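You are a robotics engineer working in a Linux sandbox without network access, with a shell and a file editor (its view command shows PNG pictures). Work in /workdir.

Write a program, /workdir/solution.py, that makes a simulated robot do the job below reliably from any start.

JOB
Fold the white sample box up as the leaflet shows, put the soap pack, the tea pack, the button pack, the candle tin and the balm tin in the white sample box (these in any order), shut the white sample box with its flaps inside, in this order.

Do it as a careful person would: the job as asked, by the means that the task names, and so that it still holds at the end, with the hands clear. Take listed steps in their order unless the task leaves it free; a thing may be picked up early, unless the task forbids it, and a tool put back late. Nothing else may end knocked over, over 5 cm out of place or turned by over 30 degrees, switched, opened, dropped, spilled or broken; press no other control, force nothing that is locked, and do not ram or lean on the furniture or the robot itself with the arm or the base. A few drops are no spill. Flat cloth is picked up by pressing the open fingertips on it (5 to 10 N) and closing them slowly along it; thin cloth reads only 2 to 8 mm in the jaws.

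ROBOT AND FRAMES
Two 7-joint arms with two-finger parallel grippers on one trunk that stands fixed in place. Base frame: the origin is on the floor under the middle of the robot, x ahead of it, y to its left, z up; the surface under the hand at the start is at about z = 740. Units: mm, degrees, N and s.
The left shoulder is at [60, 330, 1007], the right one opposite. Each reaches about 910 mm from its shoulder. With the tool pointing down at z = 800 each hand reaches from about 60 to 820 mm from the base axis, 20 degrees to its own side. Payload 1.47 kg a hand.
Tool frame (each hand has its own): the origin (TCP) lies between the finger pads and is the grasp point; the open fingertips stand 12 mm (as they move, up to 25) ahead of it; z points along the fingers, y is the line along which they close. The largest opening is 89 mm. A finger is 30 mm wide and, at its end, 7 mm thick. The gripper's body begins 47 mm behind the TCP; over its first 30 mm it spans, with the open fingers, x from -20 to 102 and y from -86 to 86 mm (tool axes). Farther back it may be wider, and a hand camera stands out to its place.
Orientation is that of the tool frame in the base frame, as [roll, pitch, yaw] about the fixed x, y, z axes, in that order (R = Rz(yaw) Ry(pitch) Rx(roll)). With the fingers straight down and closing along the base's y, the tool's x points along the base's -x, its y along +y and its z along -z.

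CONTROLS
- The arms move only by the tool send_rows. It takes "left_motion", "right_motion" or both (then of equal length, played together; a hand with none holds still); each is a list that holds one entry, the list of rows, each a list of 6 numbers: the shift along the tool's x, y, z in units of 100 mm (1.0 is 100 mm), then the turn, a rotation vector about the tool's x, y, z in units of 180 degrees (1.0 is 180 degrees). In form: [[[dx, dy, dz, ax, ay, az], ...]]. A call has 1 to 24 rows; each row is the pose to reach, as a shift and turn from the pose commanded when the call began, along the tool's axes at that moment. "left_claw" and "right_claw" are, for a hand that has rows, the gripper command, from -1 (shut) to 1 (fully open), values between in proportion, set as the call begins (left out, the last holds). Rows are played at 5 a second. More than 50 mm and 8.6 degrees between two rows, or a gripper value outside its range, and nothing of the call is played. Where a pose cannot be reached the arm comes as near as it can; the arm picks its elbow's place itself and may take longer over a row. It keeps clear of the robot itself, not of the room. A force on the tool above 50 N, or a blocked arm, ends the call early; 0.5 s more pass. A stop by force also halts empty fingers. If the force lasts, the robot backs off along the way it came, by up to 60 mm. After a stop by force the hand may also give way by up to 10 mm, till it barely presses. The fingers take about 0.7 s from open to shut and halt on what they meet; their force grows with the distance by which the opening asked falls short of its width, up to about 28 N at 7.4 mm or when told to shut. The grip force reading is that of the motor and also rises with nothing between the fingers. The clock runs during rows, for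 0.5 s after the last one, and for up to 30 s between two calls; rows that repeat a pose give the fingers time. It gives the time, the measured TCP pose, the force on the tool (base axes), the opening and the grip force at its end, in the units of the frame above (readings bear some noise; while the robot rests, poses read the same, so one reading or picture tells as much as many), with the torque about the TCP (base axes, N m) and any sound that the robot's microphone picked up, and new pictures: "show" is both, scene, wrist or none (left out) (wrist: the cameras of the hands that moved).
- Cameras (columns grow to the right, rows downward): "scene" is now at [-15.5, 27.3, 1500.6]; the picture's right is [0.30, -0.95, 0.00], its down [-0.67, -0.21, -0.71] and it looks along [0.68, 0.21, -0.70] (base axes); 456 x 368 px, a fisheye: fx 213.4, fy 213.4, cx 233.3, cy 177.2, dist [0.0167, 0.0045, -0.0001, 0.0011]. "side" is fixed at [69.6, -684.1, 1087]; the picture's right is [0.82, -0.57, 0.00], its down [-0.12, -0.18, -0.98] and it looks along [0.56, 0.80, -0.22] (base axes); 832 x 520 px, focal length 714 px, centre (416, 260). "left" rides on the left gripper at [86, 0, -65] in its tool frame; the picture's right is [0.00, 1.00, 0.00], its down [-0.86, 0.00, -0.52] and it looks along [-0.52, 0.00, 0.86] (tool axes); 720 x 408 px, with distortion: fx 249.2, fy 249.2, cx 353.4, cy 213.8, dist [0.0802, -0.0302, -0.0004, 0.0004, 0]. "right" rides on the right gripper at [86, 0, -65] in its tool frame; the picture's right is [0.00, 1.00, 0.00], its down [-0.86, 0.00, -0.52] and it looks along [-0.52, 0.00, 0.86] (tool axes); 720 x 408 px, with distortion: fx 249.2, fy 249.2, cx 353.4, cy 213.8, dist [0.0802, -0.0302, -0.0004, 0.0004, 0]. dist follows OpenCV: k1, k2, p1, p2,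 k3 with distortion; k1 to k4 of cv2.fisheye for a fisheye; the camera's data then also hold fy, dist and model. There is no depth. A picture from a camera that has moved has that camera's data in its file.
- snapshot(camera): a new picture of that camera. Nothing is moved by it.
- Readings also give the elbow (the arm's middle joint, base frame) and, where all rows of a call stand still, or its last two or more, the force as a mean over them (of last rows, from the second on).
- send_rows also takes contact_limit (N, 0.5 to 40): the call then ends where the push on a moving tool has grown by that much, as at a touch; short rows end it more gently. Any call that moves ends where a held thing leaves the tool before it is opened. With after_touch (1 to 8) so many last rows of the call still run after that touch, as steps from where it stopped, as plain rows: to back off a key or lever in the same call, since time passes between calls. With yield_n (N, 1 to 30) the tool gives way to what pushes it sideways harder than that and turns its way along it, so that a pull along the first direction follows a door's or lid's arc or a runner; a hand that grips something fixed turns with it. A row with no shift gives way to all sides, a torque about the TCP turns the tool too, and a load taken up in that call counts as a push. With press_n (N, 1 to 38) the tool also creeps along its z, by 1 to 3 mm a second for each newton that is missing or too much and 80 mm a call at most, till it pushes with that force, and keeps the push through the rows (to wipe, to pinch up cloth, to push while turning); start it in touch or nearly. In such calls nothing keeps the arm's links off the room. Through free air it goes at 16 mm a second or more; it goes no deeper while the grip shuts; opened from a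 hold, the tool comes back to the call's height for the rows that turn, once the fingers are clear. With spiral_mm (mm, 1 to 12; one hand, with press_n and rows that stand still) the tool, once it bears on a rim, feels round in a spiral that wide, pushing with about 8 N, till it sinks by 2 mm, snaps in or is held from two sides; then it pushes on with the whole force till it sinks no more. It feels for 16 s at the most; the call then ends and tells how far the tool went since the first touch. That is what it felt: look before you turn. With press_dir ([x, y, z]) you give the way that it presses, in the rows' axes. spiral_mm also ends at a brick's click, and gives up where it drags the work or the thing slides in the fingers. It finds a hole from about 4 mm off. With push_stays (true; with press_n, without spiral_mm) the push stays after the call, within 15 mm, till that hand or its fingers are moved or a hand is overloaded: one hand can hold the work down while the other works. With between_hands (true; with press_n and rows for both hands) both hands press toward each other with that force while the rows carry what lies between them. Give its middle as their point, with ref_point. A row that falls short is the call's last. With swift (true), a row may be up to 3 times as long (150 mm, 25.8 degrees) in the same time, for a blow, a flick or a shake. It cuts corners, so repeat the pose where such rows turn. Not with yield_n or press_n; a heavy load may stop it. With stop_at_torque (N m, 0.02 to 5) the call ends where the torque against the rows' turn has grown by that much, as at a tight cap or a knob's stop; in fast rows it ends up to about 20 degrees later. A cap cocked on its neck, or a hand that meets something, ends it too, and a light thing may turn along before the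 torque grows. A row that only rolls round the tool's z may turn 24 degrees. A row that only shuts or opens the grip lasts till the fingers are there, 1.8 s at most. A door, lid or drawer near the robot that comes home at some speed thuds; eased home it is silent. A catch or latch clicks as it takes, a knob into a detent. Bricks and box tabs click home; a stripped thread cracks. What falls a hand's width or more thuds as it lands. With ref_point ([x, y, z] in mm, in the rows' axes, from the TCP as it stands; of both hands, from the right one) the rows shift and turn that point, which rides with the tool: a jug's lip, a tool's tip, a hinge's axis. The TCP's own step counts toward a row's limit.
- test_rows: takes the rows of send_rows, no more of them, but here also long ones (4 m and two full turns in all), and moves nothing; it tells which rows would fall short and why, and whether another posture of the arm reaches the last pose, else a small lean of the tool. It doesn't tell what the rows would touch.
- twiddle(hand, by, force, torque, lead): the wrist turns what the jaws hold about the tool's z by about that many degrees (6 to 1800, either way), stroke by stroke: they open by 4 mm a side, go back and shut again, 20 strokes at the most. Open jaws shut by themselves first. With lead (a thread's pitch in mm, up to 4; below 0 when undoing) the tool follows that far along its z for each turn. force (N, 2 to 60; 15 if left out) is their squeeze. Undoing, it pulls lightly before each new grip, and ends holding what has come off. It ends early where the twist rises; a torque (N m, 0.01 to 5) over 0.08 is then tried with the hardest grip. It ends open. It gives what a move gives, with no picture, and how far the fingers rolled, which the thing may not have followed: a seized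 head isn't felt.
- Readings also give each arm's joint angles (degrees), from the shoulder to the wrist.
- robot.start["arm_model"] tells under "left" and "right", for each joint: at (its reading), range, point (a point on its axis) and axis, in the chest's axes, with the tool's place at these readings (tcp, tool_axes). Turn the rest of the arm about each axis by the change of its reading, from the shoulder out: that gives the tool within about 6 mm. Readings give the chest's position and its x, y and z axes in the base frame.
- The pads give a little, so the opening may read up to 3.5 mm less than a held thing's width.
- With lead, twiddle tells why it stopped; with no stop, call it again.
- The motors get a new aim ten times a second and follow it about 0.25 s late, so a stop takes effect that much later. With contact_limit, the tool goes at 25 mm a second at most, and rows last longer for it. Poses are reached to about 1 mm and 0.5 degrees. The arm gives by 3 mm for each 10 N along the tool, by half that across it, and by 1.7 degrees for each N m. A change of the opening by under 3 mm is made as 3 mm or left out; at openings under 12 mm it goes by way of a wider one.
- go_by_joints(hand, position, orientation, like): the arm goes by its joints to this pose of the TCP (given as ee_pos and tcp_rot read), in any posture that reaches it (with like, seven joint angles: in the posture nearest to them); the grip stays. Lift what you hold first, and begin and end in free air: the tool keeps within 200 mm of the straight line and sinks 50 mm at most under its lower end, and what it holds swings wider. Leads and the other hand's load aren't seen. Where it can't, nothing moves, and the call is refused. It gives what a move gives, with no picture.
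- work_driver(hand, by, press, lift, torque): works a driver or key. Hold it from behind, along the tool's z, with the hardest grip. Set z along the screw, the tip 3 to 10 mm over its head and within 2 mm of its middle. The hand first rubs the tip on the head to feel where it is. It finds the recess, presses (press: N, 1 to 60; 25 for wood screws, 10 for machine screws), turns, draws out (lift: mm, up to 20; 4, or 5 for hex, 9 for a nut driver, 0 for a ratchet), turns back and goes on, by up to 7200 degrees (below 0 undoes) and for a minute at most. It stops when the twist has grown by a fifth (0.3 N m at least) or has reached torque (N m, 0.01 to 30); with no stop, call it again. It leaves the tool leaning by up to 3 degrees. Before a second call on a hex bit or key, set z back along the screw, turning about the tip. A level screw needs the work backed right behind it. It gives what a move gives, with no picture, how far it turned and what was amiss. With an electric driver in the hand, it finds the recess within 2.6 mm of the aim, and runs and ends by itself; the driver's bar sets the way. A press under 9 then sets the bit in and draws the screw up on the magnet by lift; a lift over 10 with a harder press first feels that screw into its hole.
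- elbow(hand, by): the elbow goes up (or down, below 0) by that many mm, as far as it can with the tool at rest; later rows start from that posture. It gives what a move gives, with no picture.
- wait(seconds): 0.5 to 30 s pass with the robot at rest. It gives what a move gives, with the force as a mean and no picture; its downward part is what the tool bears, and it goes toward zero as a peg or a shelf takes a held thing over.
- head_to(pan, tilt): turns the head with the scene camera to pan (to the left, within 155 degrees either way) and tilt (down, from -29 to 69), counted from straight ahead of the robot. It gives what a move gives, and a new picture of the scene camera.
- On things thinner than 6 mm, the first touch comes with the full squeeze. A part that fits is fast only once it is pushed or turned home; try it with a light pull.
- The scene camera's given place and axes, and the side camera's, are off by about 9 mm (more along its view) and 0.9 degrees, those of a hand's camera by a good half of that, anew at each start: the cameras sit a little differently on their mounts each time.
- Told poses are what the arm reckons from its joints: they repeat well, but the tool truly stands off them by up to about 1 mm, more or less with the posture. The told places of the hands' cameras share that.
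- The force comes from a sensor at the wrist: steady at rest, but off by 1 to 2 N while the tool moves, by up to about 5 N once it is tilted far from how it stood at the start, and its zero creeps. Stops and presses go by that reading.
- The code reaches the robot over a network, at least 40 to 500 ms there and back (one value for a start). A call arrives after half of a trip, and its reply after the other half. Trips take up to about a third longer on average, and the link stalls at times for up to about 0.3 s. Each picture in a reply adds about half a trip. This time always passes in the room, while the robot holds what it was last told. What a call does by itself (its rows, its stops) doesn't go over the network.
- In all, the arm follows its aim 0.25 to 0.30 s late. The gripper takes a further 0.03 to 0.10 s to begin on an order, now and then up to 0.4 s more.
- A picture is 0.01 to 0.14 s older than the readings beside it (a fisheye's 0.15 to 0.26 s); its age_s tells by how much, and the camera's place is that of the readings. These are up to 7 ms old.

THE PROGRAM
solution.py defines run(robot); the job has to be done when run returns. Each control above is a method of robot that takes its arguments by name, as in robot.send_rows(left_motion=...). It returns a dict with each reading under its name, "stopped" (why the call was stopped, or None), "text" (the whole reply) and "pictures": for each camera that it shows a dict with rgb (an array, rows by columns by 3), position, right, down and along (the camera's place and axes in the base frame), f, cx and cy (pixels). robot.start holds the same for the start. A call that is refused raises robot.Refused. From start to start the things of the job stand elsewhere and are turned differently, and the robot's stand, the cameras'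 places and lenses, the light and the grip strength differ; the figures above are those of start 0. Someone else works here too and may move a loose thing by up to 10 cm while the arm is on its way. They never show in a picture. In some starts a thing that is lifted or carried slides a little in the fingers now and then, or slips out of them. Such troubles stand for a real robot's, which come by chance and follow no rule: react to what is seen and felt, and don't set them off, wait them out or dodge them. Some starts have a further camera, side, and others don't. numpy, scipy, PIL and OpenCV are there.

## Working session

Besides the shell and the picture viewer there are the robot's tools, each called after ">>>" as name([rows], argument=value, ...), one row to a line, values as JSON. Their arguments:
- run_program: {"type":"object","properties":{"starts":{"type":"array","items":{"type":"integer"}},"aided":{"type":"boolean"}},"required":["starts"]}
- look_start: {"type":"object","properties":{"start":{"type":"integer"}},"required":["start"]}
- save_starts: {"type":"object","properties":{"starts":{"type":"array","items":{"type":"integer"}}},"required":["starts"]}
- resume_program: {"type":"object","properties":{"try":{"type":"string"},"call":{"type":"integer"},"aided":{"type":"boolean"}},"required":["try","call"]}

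Start 0 reads:
time_s: 0.0
left_ee_pos: [469.2, 220.6, 994.2]
left_tcp_rot: [-179.9, 0.0, -179.8]
left_force: [0.0, 0.0, 0.0]
left_torque: [0.0, 0.0, 0.0]
left_gripper_width: 88.8
left_finger_force: 0.0
left_joint angles: [80.6, -20.4, -58.6, 122.3, -18.4, 69.6, -149.6]
left_elbow: [92.0, 412.9, 1291.1]
right_ee_pos: [583.3, -287.3, 990.3]
right_tcp_rot: [180.0, 0.0, 180.0]
right_force: [0.0, 0.0, 0.0]
right_torque: [0.0, 0.0, 0.0]
right_gripper_width: 88.8
right_finger_force: 0.1
right_joint angles: [-60.7, 36.9, 84.5, 99.0, -37.4, 79.5, -149.7]
right_elbow: [194.1, -460.9, 1238.1]
chest position: [0.0, -0.1, 1006.9]
chest axes: [[1.0, 0.0004, 0.0], [-0.0004, 1.0, 0.0], [0.0, 0.0, 1.0]]
head pan, tilt: [17.5, 44.6]
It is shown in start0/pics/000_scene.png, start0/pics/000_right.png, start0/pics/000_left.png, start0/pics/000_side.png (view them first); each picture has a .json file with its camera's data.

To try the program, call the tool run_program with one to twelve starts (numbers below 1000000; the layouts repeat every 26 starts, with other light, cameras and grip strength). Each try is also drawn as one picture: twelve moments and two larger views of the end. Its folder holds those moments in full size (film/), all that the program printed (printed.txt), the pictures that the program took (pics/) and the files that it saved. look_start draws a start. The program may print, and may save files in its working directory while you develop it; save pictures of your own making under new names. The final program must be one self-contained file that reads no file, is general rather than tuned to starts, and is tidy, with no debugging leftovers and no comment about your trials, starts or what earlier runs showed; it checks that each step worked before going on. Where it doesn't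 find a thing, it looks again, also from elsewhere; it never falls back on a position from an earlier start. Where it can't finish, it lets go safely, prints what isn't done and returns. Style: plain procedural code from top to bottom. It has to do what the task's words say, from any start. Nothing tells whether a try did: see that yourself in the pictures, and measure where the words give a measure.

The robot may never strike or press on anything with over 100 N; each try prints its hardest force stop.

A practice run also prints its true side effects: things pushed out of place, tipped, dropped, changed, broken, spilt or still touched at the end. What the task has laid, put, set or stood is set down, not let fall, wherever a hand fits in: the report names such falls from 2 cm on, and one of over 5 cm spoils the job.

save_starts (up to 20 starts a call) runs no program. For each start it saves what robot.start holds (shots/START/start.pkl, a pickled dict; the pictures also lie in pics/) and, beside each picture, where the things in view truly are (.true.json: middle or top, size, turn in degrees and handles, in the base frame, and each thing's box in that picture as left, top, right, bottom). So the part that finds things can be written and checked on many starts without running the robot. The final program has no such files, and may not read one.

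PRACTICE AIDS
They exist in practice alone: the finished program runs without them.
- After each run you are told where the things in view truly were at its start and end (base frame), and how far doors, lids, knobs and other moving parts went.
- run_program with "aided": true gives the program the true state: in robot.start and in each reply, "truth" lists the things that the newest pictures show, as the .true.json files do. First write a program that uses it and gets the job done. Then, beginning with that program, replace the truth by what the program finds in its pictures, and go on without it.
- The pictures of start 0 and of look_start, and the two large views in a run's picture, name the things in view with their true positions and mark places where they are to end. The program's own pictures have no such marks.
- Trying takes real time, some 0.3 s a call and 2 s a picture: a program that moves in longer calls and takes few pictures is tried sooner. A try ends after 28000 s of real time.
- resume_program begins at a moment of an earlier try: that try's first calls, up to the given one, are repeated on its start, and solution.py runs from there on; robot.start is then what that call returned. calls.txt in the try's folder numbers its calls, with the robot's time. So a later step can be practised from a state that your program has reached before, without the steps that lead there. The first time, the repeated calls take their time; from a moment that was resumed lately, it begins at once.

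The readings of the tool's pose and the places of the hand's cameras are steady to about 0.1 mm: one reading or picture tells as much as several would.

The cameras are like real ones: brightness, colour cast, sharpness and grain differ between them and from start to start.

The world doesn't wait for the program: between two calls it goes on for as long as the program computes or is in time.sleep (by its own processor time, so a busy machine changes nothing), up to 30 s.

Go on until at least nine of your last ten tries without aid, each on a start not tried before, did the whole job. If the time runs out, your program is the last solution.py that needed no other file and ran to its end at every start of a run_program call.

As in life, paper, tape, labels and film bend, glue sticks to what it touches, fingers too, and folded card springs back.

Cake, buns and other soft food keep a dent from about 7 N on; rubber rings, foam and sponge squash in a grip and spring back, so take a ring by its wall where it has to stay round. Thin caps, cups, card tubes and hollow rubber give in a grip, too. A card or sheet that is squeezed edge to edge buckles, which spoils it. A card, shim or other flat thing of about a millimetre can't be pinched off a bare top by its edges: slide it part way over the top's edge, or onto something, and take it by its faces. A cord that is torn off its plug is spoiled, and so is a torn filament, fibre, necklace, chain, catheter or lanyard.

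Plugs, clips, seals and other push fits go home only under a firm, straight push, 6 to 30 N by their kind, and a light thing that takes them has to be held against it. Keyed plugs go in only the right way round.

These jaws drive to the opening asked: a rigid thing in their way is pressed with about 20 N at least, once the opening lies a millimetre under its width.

```bash
cd /workdir; ls -laR . | head -50; cat start0/pics/*.json; nproc; free -g; python3 -c "import cv2, numpy, scipy; print(cv2.__version__, numpy.__version__, scipy.__version__)"; pip list 2>/dev/null
```

```text
.:
total 16
drwxr-xr-x  4 agent agent 4096 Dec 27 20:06 .
drwxr-xr-x 22 root  root  4096 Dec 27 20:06 ..
drwxr-xr-x  2 agent agent 4096 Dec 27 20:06 pics
drwxr-xr-x  3 agent agent 4096 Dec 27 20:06 start0

./pics:
total 8
drwxr-xr-x 2 agent agent 4096 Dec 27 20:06 .
drwxr-xr-x 4 agent agent 4096 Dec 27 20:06 ..

./start0:
total 12
drwxr-xr-x 3 agent agent 4096 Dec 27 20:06 .
drwxr-xr-x 4 agent agent 4096 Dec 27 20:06 ..
drwxr-xr-x 2 agent agent 4096 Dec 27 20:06 pics

./start0/pics:
total 1412
drwxr-xr-x 2 agent agent   4096 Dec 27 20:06 .
drwxr-xr-x 3 agent agent   4096 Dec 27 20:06 ..
-rw-r--r-- 1 agent agent    273 Jan  1  1970 000_left.json
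-rw-r--r-- 1 agent agent 384754 Jan  1  1970 000_left.png
-rw-r--r-- 1 agent agent    273 Jan  1  1970 000_right.json
-rw-r--r-- 1 agent agent 340751 Jan  1  1970 000_right.png
-rw-r--r-- 1 agent agent    271 Jan  1  1970 000_scene.json
-rw-r--r-- 1 agent agent 236706 Jan  1  1970 000_scene.png
-rw-r--r-- 1 agent agent    196 Jan  1  1970 000_side.json
-rw-r--r-- 1 agent agent 454184 Jan  1  1970 000_side.png
{"position": [382.8, 220.7, 1059.1], "right": [-0.0026, 1.0, -0.0014], "down": [0.8551, 0.0029, 0.5185], "along": [0.5185, 0.0001, -0.8551], "f": 249.2, "cx": 353.4, "cy": 213.8, "fy": 249.2, "dist": [0.0802, -0.0302, -0.0004, 0.0004, 0], "model": "radial", "age_s": 0.111}{"position": [496.8, -286.9, 1054.9], "right": [0.0001, 1.0, 0.0003], "down": [0.8555, -0.0002, 0.5179], "along": [0.5179, 0.0002, -0.8555], "f": 249.2, "cx": 353.4, "cy": 213.8, "fy": 249.2, "dist": [0.0802, -0.0302, -0.0004, 0.0004, 0], "model": "radial", "age_s": 0.135}{"position": [-15.5, 27.3, 1500.6], "right": [0.3013, -0.9535, 0.0], "down": [-0.6701, -0.2117, -0.7114], "along": [0.6784, 0.2143, -0.7028], "f": 213.4, "cx": 233.3, "cy": 177.2, "fy": 213.4, "dist": [0.0167, 0.0045, -0.0001, 0.0011], "model": "fisheye", "age_s": 0.245}{"position": [69.6, -684.1, 1087.0], "right": [0.8226, -0.5686, 0.0], "down": [-0.1231, -0.1781, -0.9763], "along": [0.5551, 0.8031, -0.2166], "f": 714.3, "cx": 416.0, "cy": 260.0, "age_s": 0.136}2
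               total        used        free      shared  buff/cache   available
Mem:               3           0           3           0           0           3
Swap:              0           0           0
4.12.0 2.3.5 1.16.1
```

View /workdir/start0/pics/000_scene.png

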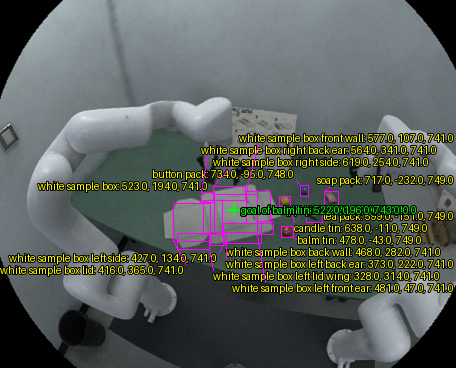

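View /workdir/start0/pics/000_right.png

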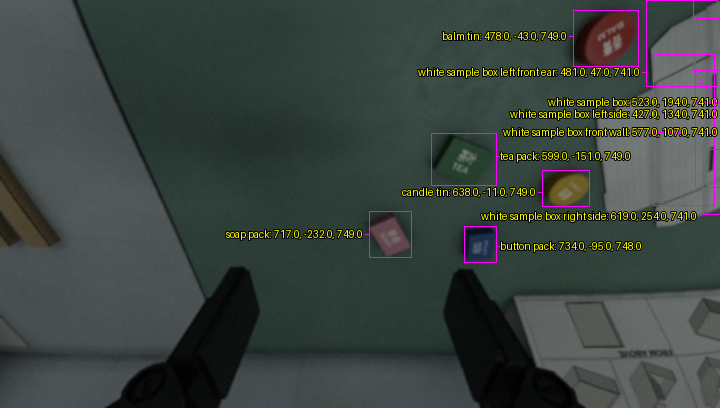

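View /workdir/start0/pics/000_left.png

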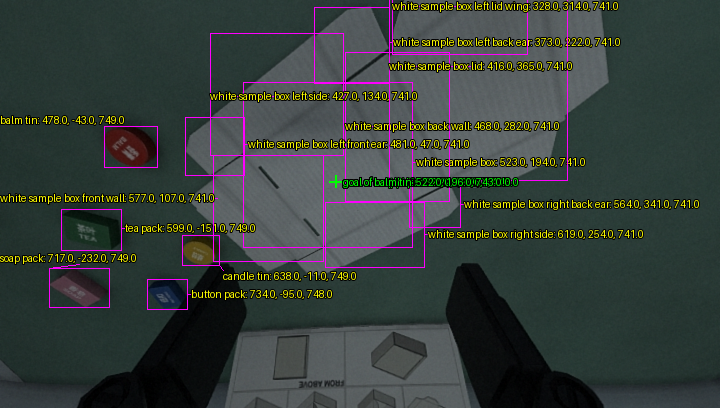

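View /workdir/start0/pics/000_side.png

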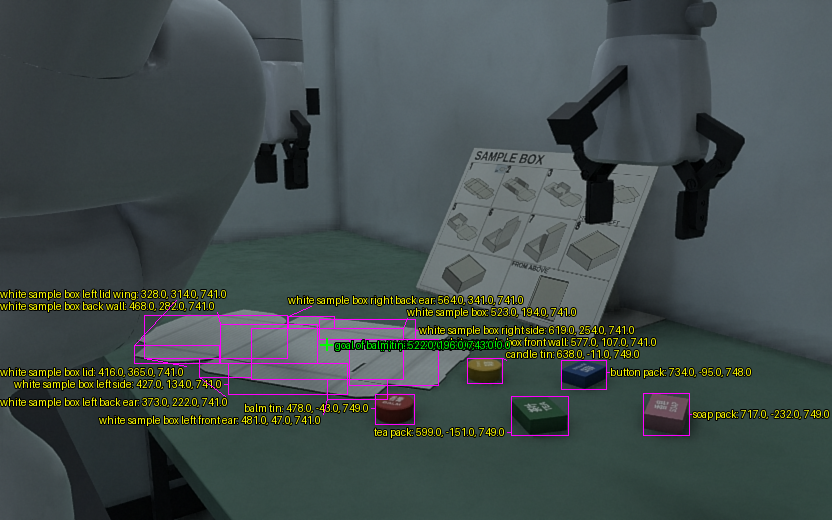

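>>> save_starts(starts=[0,1,2,3,4,5,6,7,8,9,10,11,12,13,14,15,16,17,18,19])

```text
shots/0: start.pkl, pics/000_scene.true.json, pics/000_right.true.json, pics/000_left.true.json, pics/000_side.true.json
shots/1: start.pkl, pics/000_scene.true.json, pics/000_right.true.json, pics/000_left.true.json, pics/000_side.true.json
shots/2: start.pkl, pics/000_scene.true.json, pics/000_right.true.json, pics/000_left.true.json, pics/000_side.true.json
shots/3: start.pkl, pics/000_scene.true.json, pics/000_right.true.json, pics/000_left.true.json, pics/000_side.true.json
shots/4: start.pkl, pics/000_scene.true.json, pics/000_right.true.json, pics/000_left.true.json, pics/000_side.true.json
shots/5: start.pkl, pics/000_scene.true.json, pics/000_right.true.json, pics/000_left.true.json, pics/000_side.true.json
shots/6: start.pkl, pics/000_scene.true.json, pics/000_right.true.json, pics/000_left.true.json, pics/000_side.true.json
shots/7: start.pkl, pics/000_scene.true.json, pics/000_right.true.json, pics/000_left.true.json, pics/000_side.true.json
shots/8: start.pkl, pics/000_scene.true.json, pics/000_right.true.json, pics/000_left.true.json, pics/000_side.true.json
shots/9: start.pkl, pics/000_scene.true.json, pics/000_right.true.json, pics/000_left.true.json, pics/000_side.true.json
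shots/10: start.pkl, pics/000_scene.true.json, pics/000_right.true.json, pics/000_left.true.json, pics/000_side.true.json
shots/11: start.pkl, pics/000_scene.true.json, pics/000_right.true.json, pics/000_left.true.json, pics/000_side.true.json
shots/12: start.pkl, pics/000_scene.true.json, pics/000_right.true.json, pics/000_left.true.json, pics/000_side.true.json
shots/13: start.pkl, pics/000_scene.true.json, pics/000_right.true.json, pics/000_left.true.json, pics/000_side.true.json
shots/14: start.pkl, pics/000_scene.true.json, pics/000_right.true.json, pics/000_left.true.json, pics/000_side.true.json
shots/15: start.pkl, pics/000_scene.true.json, pics/000_right.true.json, pics/000_left.true.json, pics/000_side.true.json
shots/16: start.pkl, pics/000_scene.true.json, pics/000_right.true.json, pics/000_left.true.json, pics/000_side.true.json
shots/17: start.pkl, pics/000_scene.true.json, pics/000_right.true.json, pics/000_left.true.json, pics/000_side.true.json
shots/18: start.pkl, pics/000_scene.true.json, pics/000_right.true.json, pics/000_left.true.json, pics/000_side.true.json
shots/19: start.pkl, pics/000_scene.true.json, pics/000_right.true.json, pics/000_left.true.json, pics/000_side.true.json
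```

>>> save_starts(starts=[20,21,22,23,24,25])

```text
shots/20: start.pkl, pics/000_scene.true.json, pics/000_right.true.json, pics/000_left.true.json, pics/000_side.true.json
shots/21: start.pkl, pics/000_scene.true.json, pics/000_right.true.json, pics/000_left.true.json, pics/000_side.true.json
shots/22: start.pkl, pics/000_scene.true.json, pics/000_right.true.json, pics/000_left.true.json, pics/000_side.true.json
shots/23: start.pkl, pics/000_scene.true.json, pics/000_right.true.json, pics/000_left.true.json, pics/000_side.true.json
shots/24: start.pkl, pics/000_scene.true.json, pics/000_right.true.json, pics/000_left.true.json, pics/000_side.true.json
shots/25: start.pkl, pics/000_scene.true.json, pics/000_right.true.json, pics/000_left.true.json, pics/000_side.true.json
```

```bash
cd /workdir; ls shots/0 shots/0/pics; python3 -c "
import json
d=json.load(open('shots/0/pics/000_scene.true.json'))
print(type(d))
for t in (d if isinstance(d,list) else d.items()): print(t)
"
python3 -c "
import pickle
d=pickle.load(open('shots/0/start.pkl','rb'))
for k,v in d.items():
    if k=='pictures':
        for c,p in v.items(): print(c,{a:(b if a!='rgb' else b.shape) for a,b in p.items()})
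    else: print(k,v)
"
```

```text
shots/0:
pics
start.pkl

shots/0/pics:
000_left.json
000_left.png
000_left.true.json
000_right.json
000_right.png
000_right.true.json
000_scene.json
000_scene.png
000_scene.true.json
000_side.json
000_side.png
000_side.true.json
<class 'dict'>
('time_s', 0.0)
('things', [{'name': 'white sample box', 'centre': [523.0, 194.0, 741.0], 'size': [173.0, 153.0, 3.0], 'yaw': 32.0, 'tilt': 0, 'foot_top_z': [740.0, 743.0], 'box': [214, 194, 257, 232]}, {'name': 'soap pack', 'centre': [717.0, -232.0, 749.0], 'size': [62.0, 40.0, 18.0], 'yaw': 29.0, 'tilt': 0, 'foot_top_z': [740.0, 758.0], 'box': [324, 191, 338, 205]}, {'name': 'white sample box inside', 'top': [522.0, 196.0, 743.0], 'size': [146.0, 116.0], 'yaw': 32.0}, {'name': 'tea pack', 'centre': [599.0, -151.0, 749.0], 'size': [56.0, 44.0, 18.0], 'yaw': 70.0, 'tilt': 0, 'foot_top_z': [740.0, 758.0], 'box': [306, 207, 322, 222]}, {'name': 'button pack', 'centre': [734.0, -95.0, 748.0], 'size': [50.0, 36.0, 17.0], 'yaw': -170.0, 'tilt': 0, 'foot_top_z': [740.0, 757.0], 'box': [300, 185, 308, 196]}, {'name': 'candle tin', 'centre': [638.0, -11.0, 749.0], 'size': [45.0, 45.0, 18.0], 'yaw': -125.0, 'tilt': 0, 'foot_top_z': [740.0, 758.0], 'box': [279, 196, 290, 206]}, {'name': 'balm tin', 'centre': [478.0, -43.0, 749.0], 'size': [45.0, 45.0, 18.0], 'yaw': -56.0, 'tilt': 0, 'foot_top_z': [740.0, 758.0], 'box': [281, 226, 293, 237]}, {'name': 'white sample box back wall', 'centre': [468.0, 282.0, 741.0], 'moves': 'turns', 'axis': [0.85, 0.53, 0.0], 'pivot': [482.0, 259.0, 741.0], 'now': -0.0, 'shut_open': [90.0, 0.0], 'box': [203, 200, 222, 234]}, {'name': 'white sample box left side', 'centre': [427.0, 134.0, 741.0], 'moves': 'turns', 'axis': [-0.53, 0.85, 0.0], 'pivot': [449.0, 149.0, 741.0], 'now':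 -0.0, 'shut_open': [90.0, 0.0], 'box': [223, 223, 261, 243]}, {'name': 'white sample box left back ear', 'centre': [373.0, 222.0, 741.0], 'handles': [[370.0, 246.0, 741.0]], 'moves': 'turns', 'axis': [0.85, 0.53, 0.0], 'pivot': [387.0, 196.0, 741.0], 'now': 0.0, 'shut_open': [90.0, 0.0], 'box': [210, 232, 226, 245]}, {'name': 'white sample box right side', 'centre': [619.0, 254.0, 741.0], 'moves': 'turns', 'axis': [0.53, -0.85, 0.0], 'pivot': [596.0, 240.0, 741.0], 'now': -0.0, 'shut_open': [90.0, 0.0], 'box': [213, 186, 245, 200]}, {'name': 'white sample box lid', 'centre': [416.0, 365.0, 741.0], 'moves': 'turns', 'axis': [0.85, 0.53, 0.0], 'pivot': [454.0, 304.0, 741.0], 'now': 0.0, 'shut_open': [90.0, 0.0], 'box': [173, 203, 210, 241]}, {'name': 'white sample box right back ear', 'centre': [564.0, 341.0, 741.0], 'handles': [[549.0, 358.0, 741.0]], 'moves': 'turns', 'axis': [0.85, 0.53, 0.0], 'pivot': [581.0, 317.0, 741.0], 'now': 0.0, 'shut_open': [90.0, 0.0], 'box': [201, 192, 214, 202]}, {'name': 'white sample box front wall', 'centre': [577.0, 107.0, 741.0], 'moves': 'turns', 'axis': [-0.85, -0.53, 0.0], 'pivot': [563.0, 129.0, 741.0], 'now': -0.0, 'shut_open': [90.0, 0.0], 'box': [246, 191, 270, 223]}, {'name': 'white sample box left lid wing', 'centre': [328.0, 314.0, 741.0], 'handles': [[307.0, 316.0, 741.0]], 'moves': 'turns', 'axis': [-0.53, 0.85, 0.0], 'pivot': [347.0, 322.0, 741.0], 'now': 0.0, 'shut_open': [90.0, 0.0], 'box': [177, 233, 209, 249]}, {'name': 'white sample box left front ear', 'centre': [481.0, 47.0, 741.0], 'handles': [[502.0, 34.0, 741.0]], 'moves': 'turns', 'axis': [-0.85, -0.53, 0.0], 'pivot': [465.0, 72.0, 741.0], 'now': -0.0, 'shut_open': [90.0, 0.0], 'box': [257, 221, 273, 234]}])
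stopped None
text time_s: 0.0
left_ee_pos: [469.2, 220.6, 994.2]
left_tcp_rot: [-179.9, 0.0, -179.8]
left_force: [0.0, 0.0, 0.0]
left_torque: [0.0, 0.0, 0.0]
left_gripper_width: 88.8
left_finger_force: 0.0
left_joint angles: [80.6, -20.4, -58.6, 122.3, -18.4, 69.6, -149.6]
left_elbow: [92.0, 412.9, 1291.1]
right_ee_pos: [583.3, -287.3, 990.3]
right_tcp_rot: [180.0, 0.0, 180.0]
right_force: [0.0, 0.0, 0.0]
right_torque: [0.0, 0.0, 0.0]
right_gripper_width: 88.8
right_finger_force: 0.1
right_joint angles: [-60.7, 36.9, 84.5, 99.0, -37.4, 79.5, -149.7]
right_elbow: [194.1, -460.9, 1238.1]
chest position: [0.0, -0.1, 1006.9]
chest axes: [[1.0, 0.0004, 0.0], [-0.0004, 1.0, 0.0], [0.0, 0.0, 1.0]]
head pan, tilt: [17.5, 44.6]
time_s 0.0
left_ee_pos [469.2, 220.6, 994.2]
left_tcp_rot [-179.9, 0.0, -179.8]
left_force [0.0, 0.0, 0.0]
left_torque [0.0, 0.0, 0.0]
left_gripper_width 88.8
left_finger_force 0.0
left_joint angles [80.6, -20.4, -58.6, 122.3, -18.4, 69.6, -149.6]
left_elbow [92.0, 412.9, 1291.1]
right_ee_pos [583.3, -287.3, 990.3]
right_tcp_rot [180.0, 0.0, 180.0]
right_force [0.0, 0.0, 0.0]
right_torque [0.0, 0.0, 0.0]
right_gripper_width 88.8
right_finger_force 0.1
right_joint angles [-60.7, 36.9, 84.5, 99.0, -37.4, 79.5, -149.7]
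right_elbow [194.1, -460.9, 1238.1]
chest position [0.0, -0.1, 1006.9]
chest axes [[1.0, 0.0004, 0.0], [-0.0004, 1.0, 0.0], [0.0, 0.0, 1.0]]
head pan, tilt [17.5, 44.6]
scene {'position': array([ -15.5,   27.3, 1500.6]), 'right': array([ 0.3013, -0.9535,  0.    ]), 'down': array([-0.6701, -0.2117, -0.7114]), 'along': array([ 0.6784,  0.2143, -0.7028]), 'f': 213.4, 'cx': 233.3, 'cy': 177.2, 'fy': 213.4, 'dist': array([ 0.0167,  0.0045, -0.0001,  0.0011]), 'model': 'fisheye', 'age_s': 0.245, 'rgb': (368, 456, 3)}
right {'position': array([ 496.8, -286.9, 1054.9]), 'right': array([1.e-04, 1.e+00, 3.e-04]), 'down': array([ 8.555e-01, -2.000e-04,  5.179e-01]), 'along': array([ 5.179e-01,  2.000e-04, -8.555e-01]), 'f': 249.2, 'cx': 353.4, 'cy': 213.8, 'fy': 249.2, 'dist': array([ 0.0802, -0.0302, -0.0004,  0.0004,  0.    ]), 'model': 'radial', 'age_s': 0.135, 'rgb': (408, 720, 3)}
left {'position': array([ 382.8,  220.7, 1059.1]), 'right': array([-0.0026,  1.    , -0.0014]), 'down': array([0.8551, 0.0029, 0.5185]), 'along': array([ 5.185e-01,  1.000e-04, -8.551e-01]), 'f': 249.2, 'cx': 353.4, 'cy': 213.8, 'fy': 249.2, 'dist': array([ 0.0802, -0.0302, -0.0004,  0.0004,  0.    ]), 'model': 'radial', 'age_s': 0.111, 'rgb': (408, 720, 3)}
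side {'position': array([  69.6, -684.1, 1087. ]), 'right': array([ 0.8226, -0.5686,  0.    ]), 'down': array([-0.1231, -0.1781, -0.9763]), 'along': array([ 0.5551,  0.8031, -0.2166]), 'f': 714.3, 'cx': 416.0, 'cy': 260.0, 'age_s': 0.136, 'rgb': (520, 832, 3)}
arm_model {'left': {'at': [80.57, -20.38, -58.61, 122.31, -18.43, 69.58, -149.57], 'range': [[-175.0, 175.0], [-116.0, 118.0], [-175.0, 175.0], [-3.0, 181.0], [-175.0, 175.0], [-95.0, 178.0], [-175.0, 175.0]], 'point': [[60.0, 330.0, 0.0], [60.0, 330.0, 0.0], [43.3, 430.6, 274.7], [91.7, 412.7, 284.2], [403.5, 259.2, 234.0], [403.5, 259.2, 234.0], [469.2, 220.8, 137.1]], 'axis': [[0.0, 0.0, -1.0], [0.9865, 0.1638, 0.0], [0.057, -0.3435, -0.9374], [0.3828, 0.8747, -0.2972], [-0.8098, 0.4725, 0.3478], [0.5037, 0.8639, -0.0008], [-0.0007, 0.0014, 1.0]], 'slides': [False, False, False, False, False, False, False], 'tcp': [469.3, 220.6, -12.7], 'tool_axes': [[-1.0, -0.0033, -0.0007], [-0.0033, 1.0, -0.0014], [0.0007, -0.0014, -1.0]]}, 'right': {'at': [-60.73, 36.85, 84.52, 98.98, -37.38, 79.54, -149.7], 'range': [[-175.0, 175.0], [-116.0, 118.0], [-175.0, 175.0], [-3.0, 181.0], [-175.0, 175.0], [-95.0, 178.0], [-175.0, 175.0]], 'point': [[60.0, -330.0, 0.0], [60.0, -330.0, 0.0], [145.9, -483.3, 234.5], [193.5, -461.2, 231.4], [517.6, -326.1, 229.9], [517.6, -326.1, 229.9], [583.2, -287.8, 132.9]], 'axis': [[0.0, 0.0, 1.0], [0.8723, 0.4889, 0.0], [0.2932, -0.5232, 0.8002], [-0.3062, 0.7415, 0.597], [0.8489, 0.4965, -0.1814], [-0.5049, 0.8632, 0.0], [0.0001, 0.0001, -1.0]], 'slides': [False, False, False, False, False, False, False], 'tcp': [583.2, -287.8, -16.9], 'tool_axes': [[-1.0, -0.0004, -0.0001], [-0.0004, 1.0, 0.0001], [0.0001, 0.0001, -1.0]]}}
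```

```bash
cd /workdir; mkdir -p v; python3 -c "
import cv2, numpy as np
for c in ['left','side','scene']:
    im=cv2.imread(f'shots/0/pics/000_{c}.png')
    im=np.clip((im/255.)**0.7*255*1.2,0,255).astype('uint8')
    cv2.imwrite(f'v/{c}0.png',cv2.resize(im,None,fx=2,fy=2,interpolation=cv2.INTER_CUBIC))
im=cv2.imread(f'shots/0/pics/000_side.png')[140:340,400:670]
im=np.clip((im/255.)**0.7*255*1.2,0,255).astype('uint8')
cv2.imwrite(f'v/leaf0.png',cv2.resize(im,None,fx=5,fy=5,interpolation=cv2.INTER_CUBIC))
"
```

```text
(no output)
```

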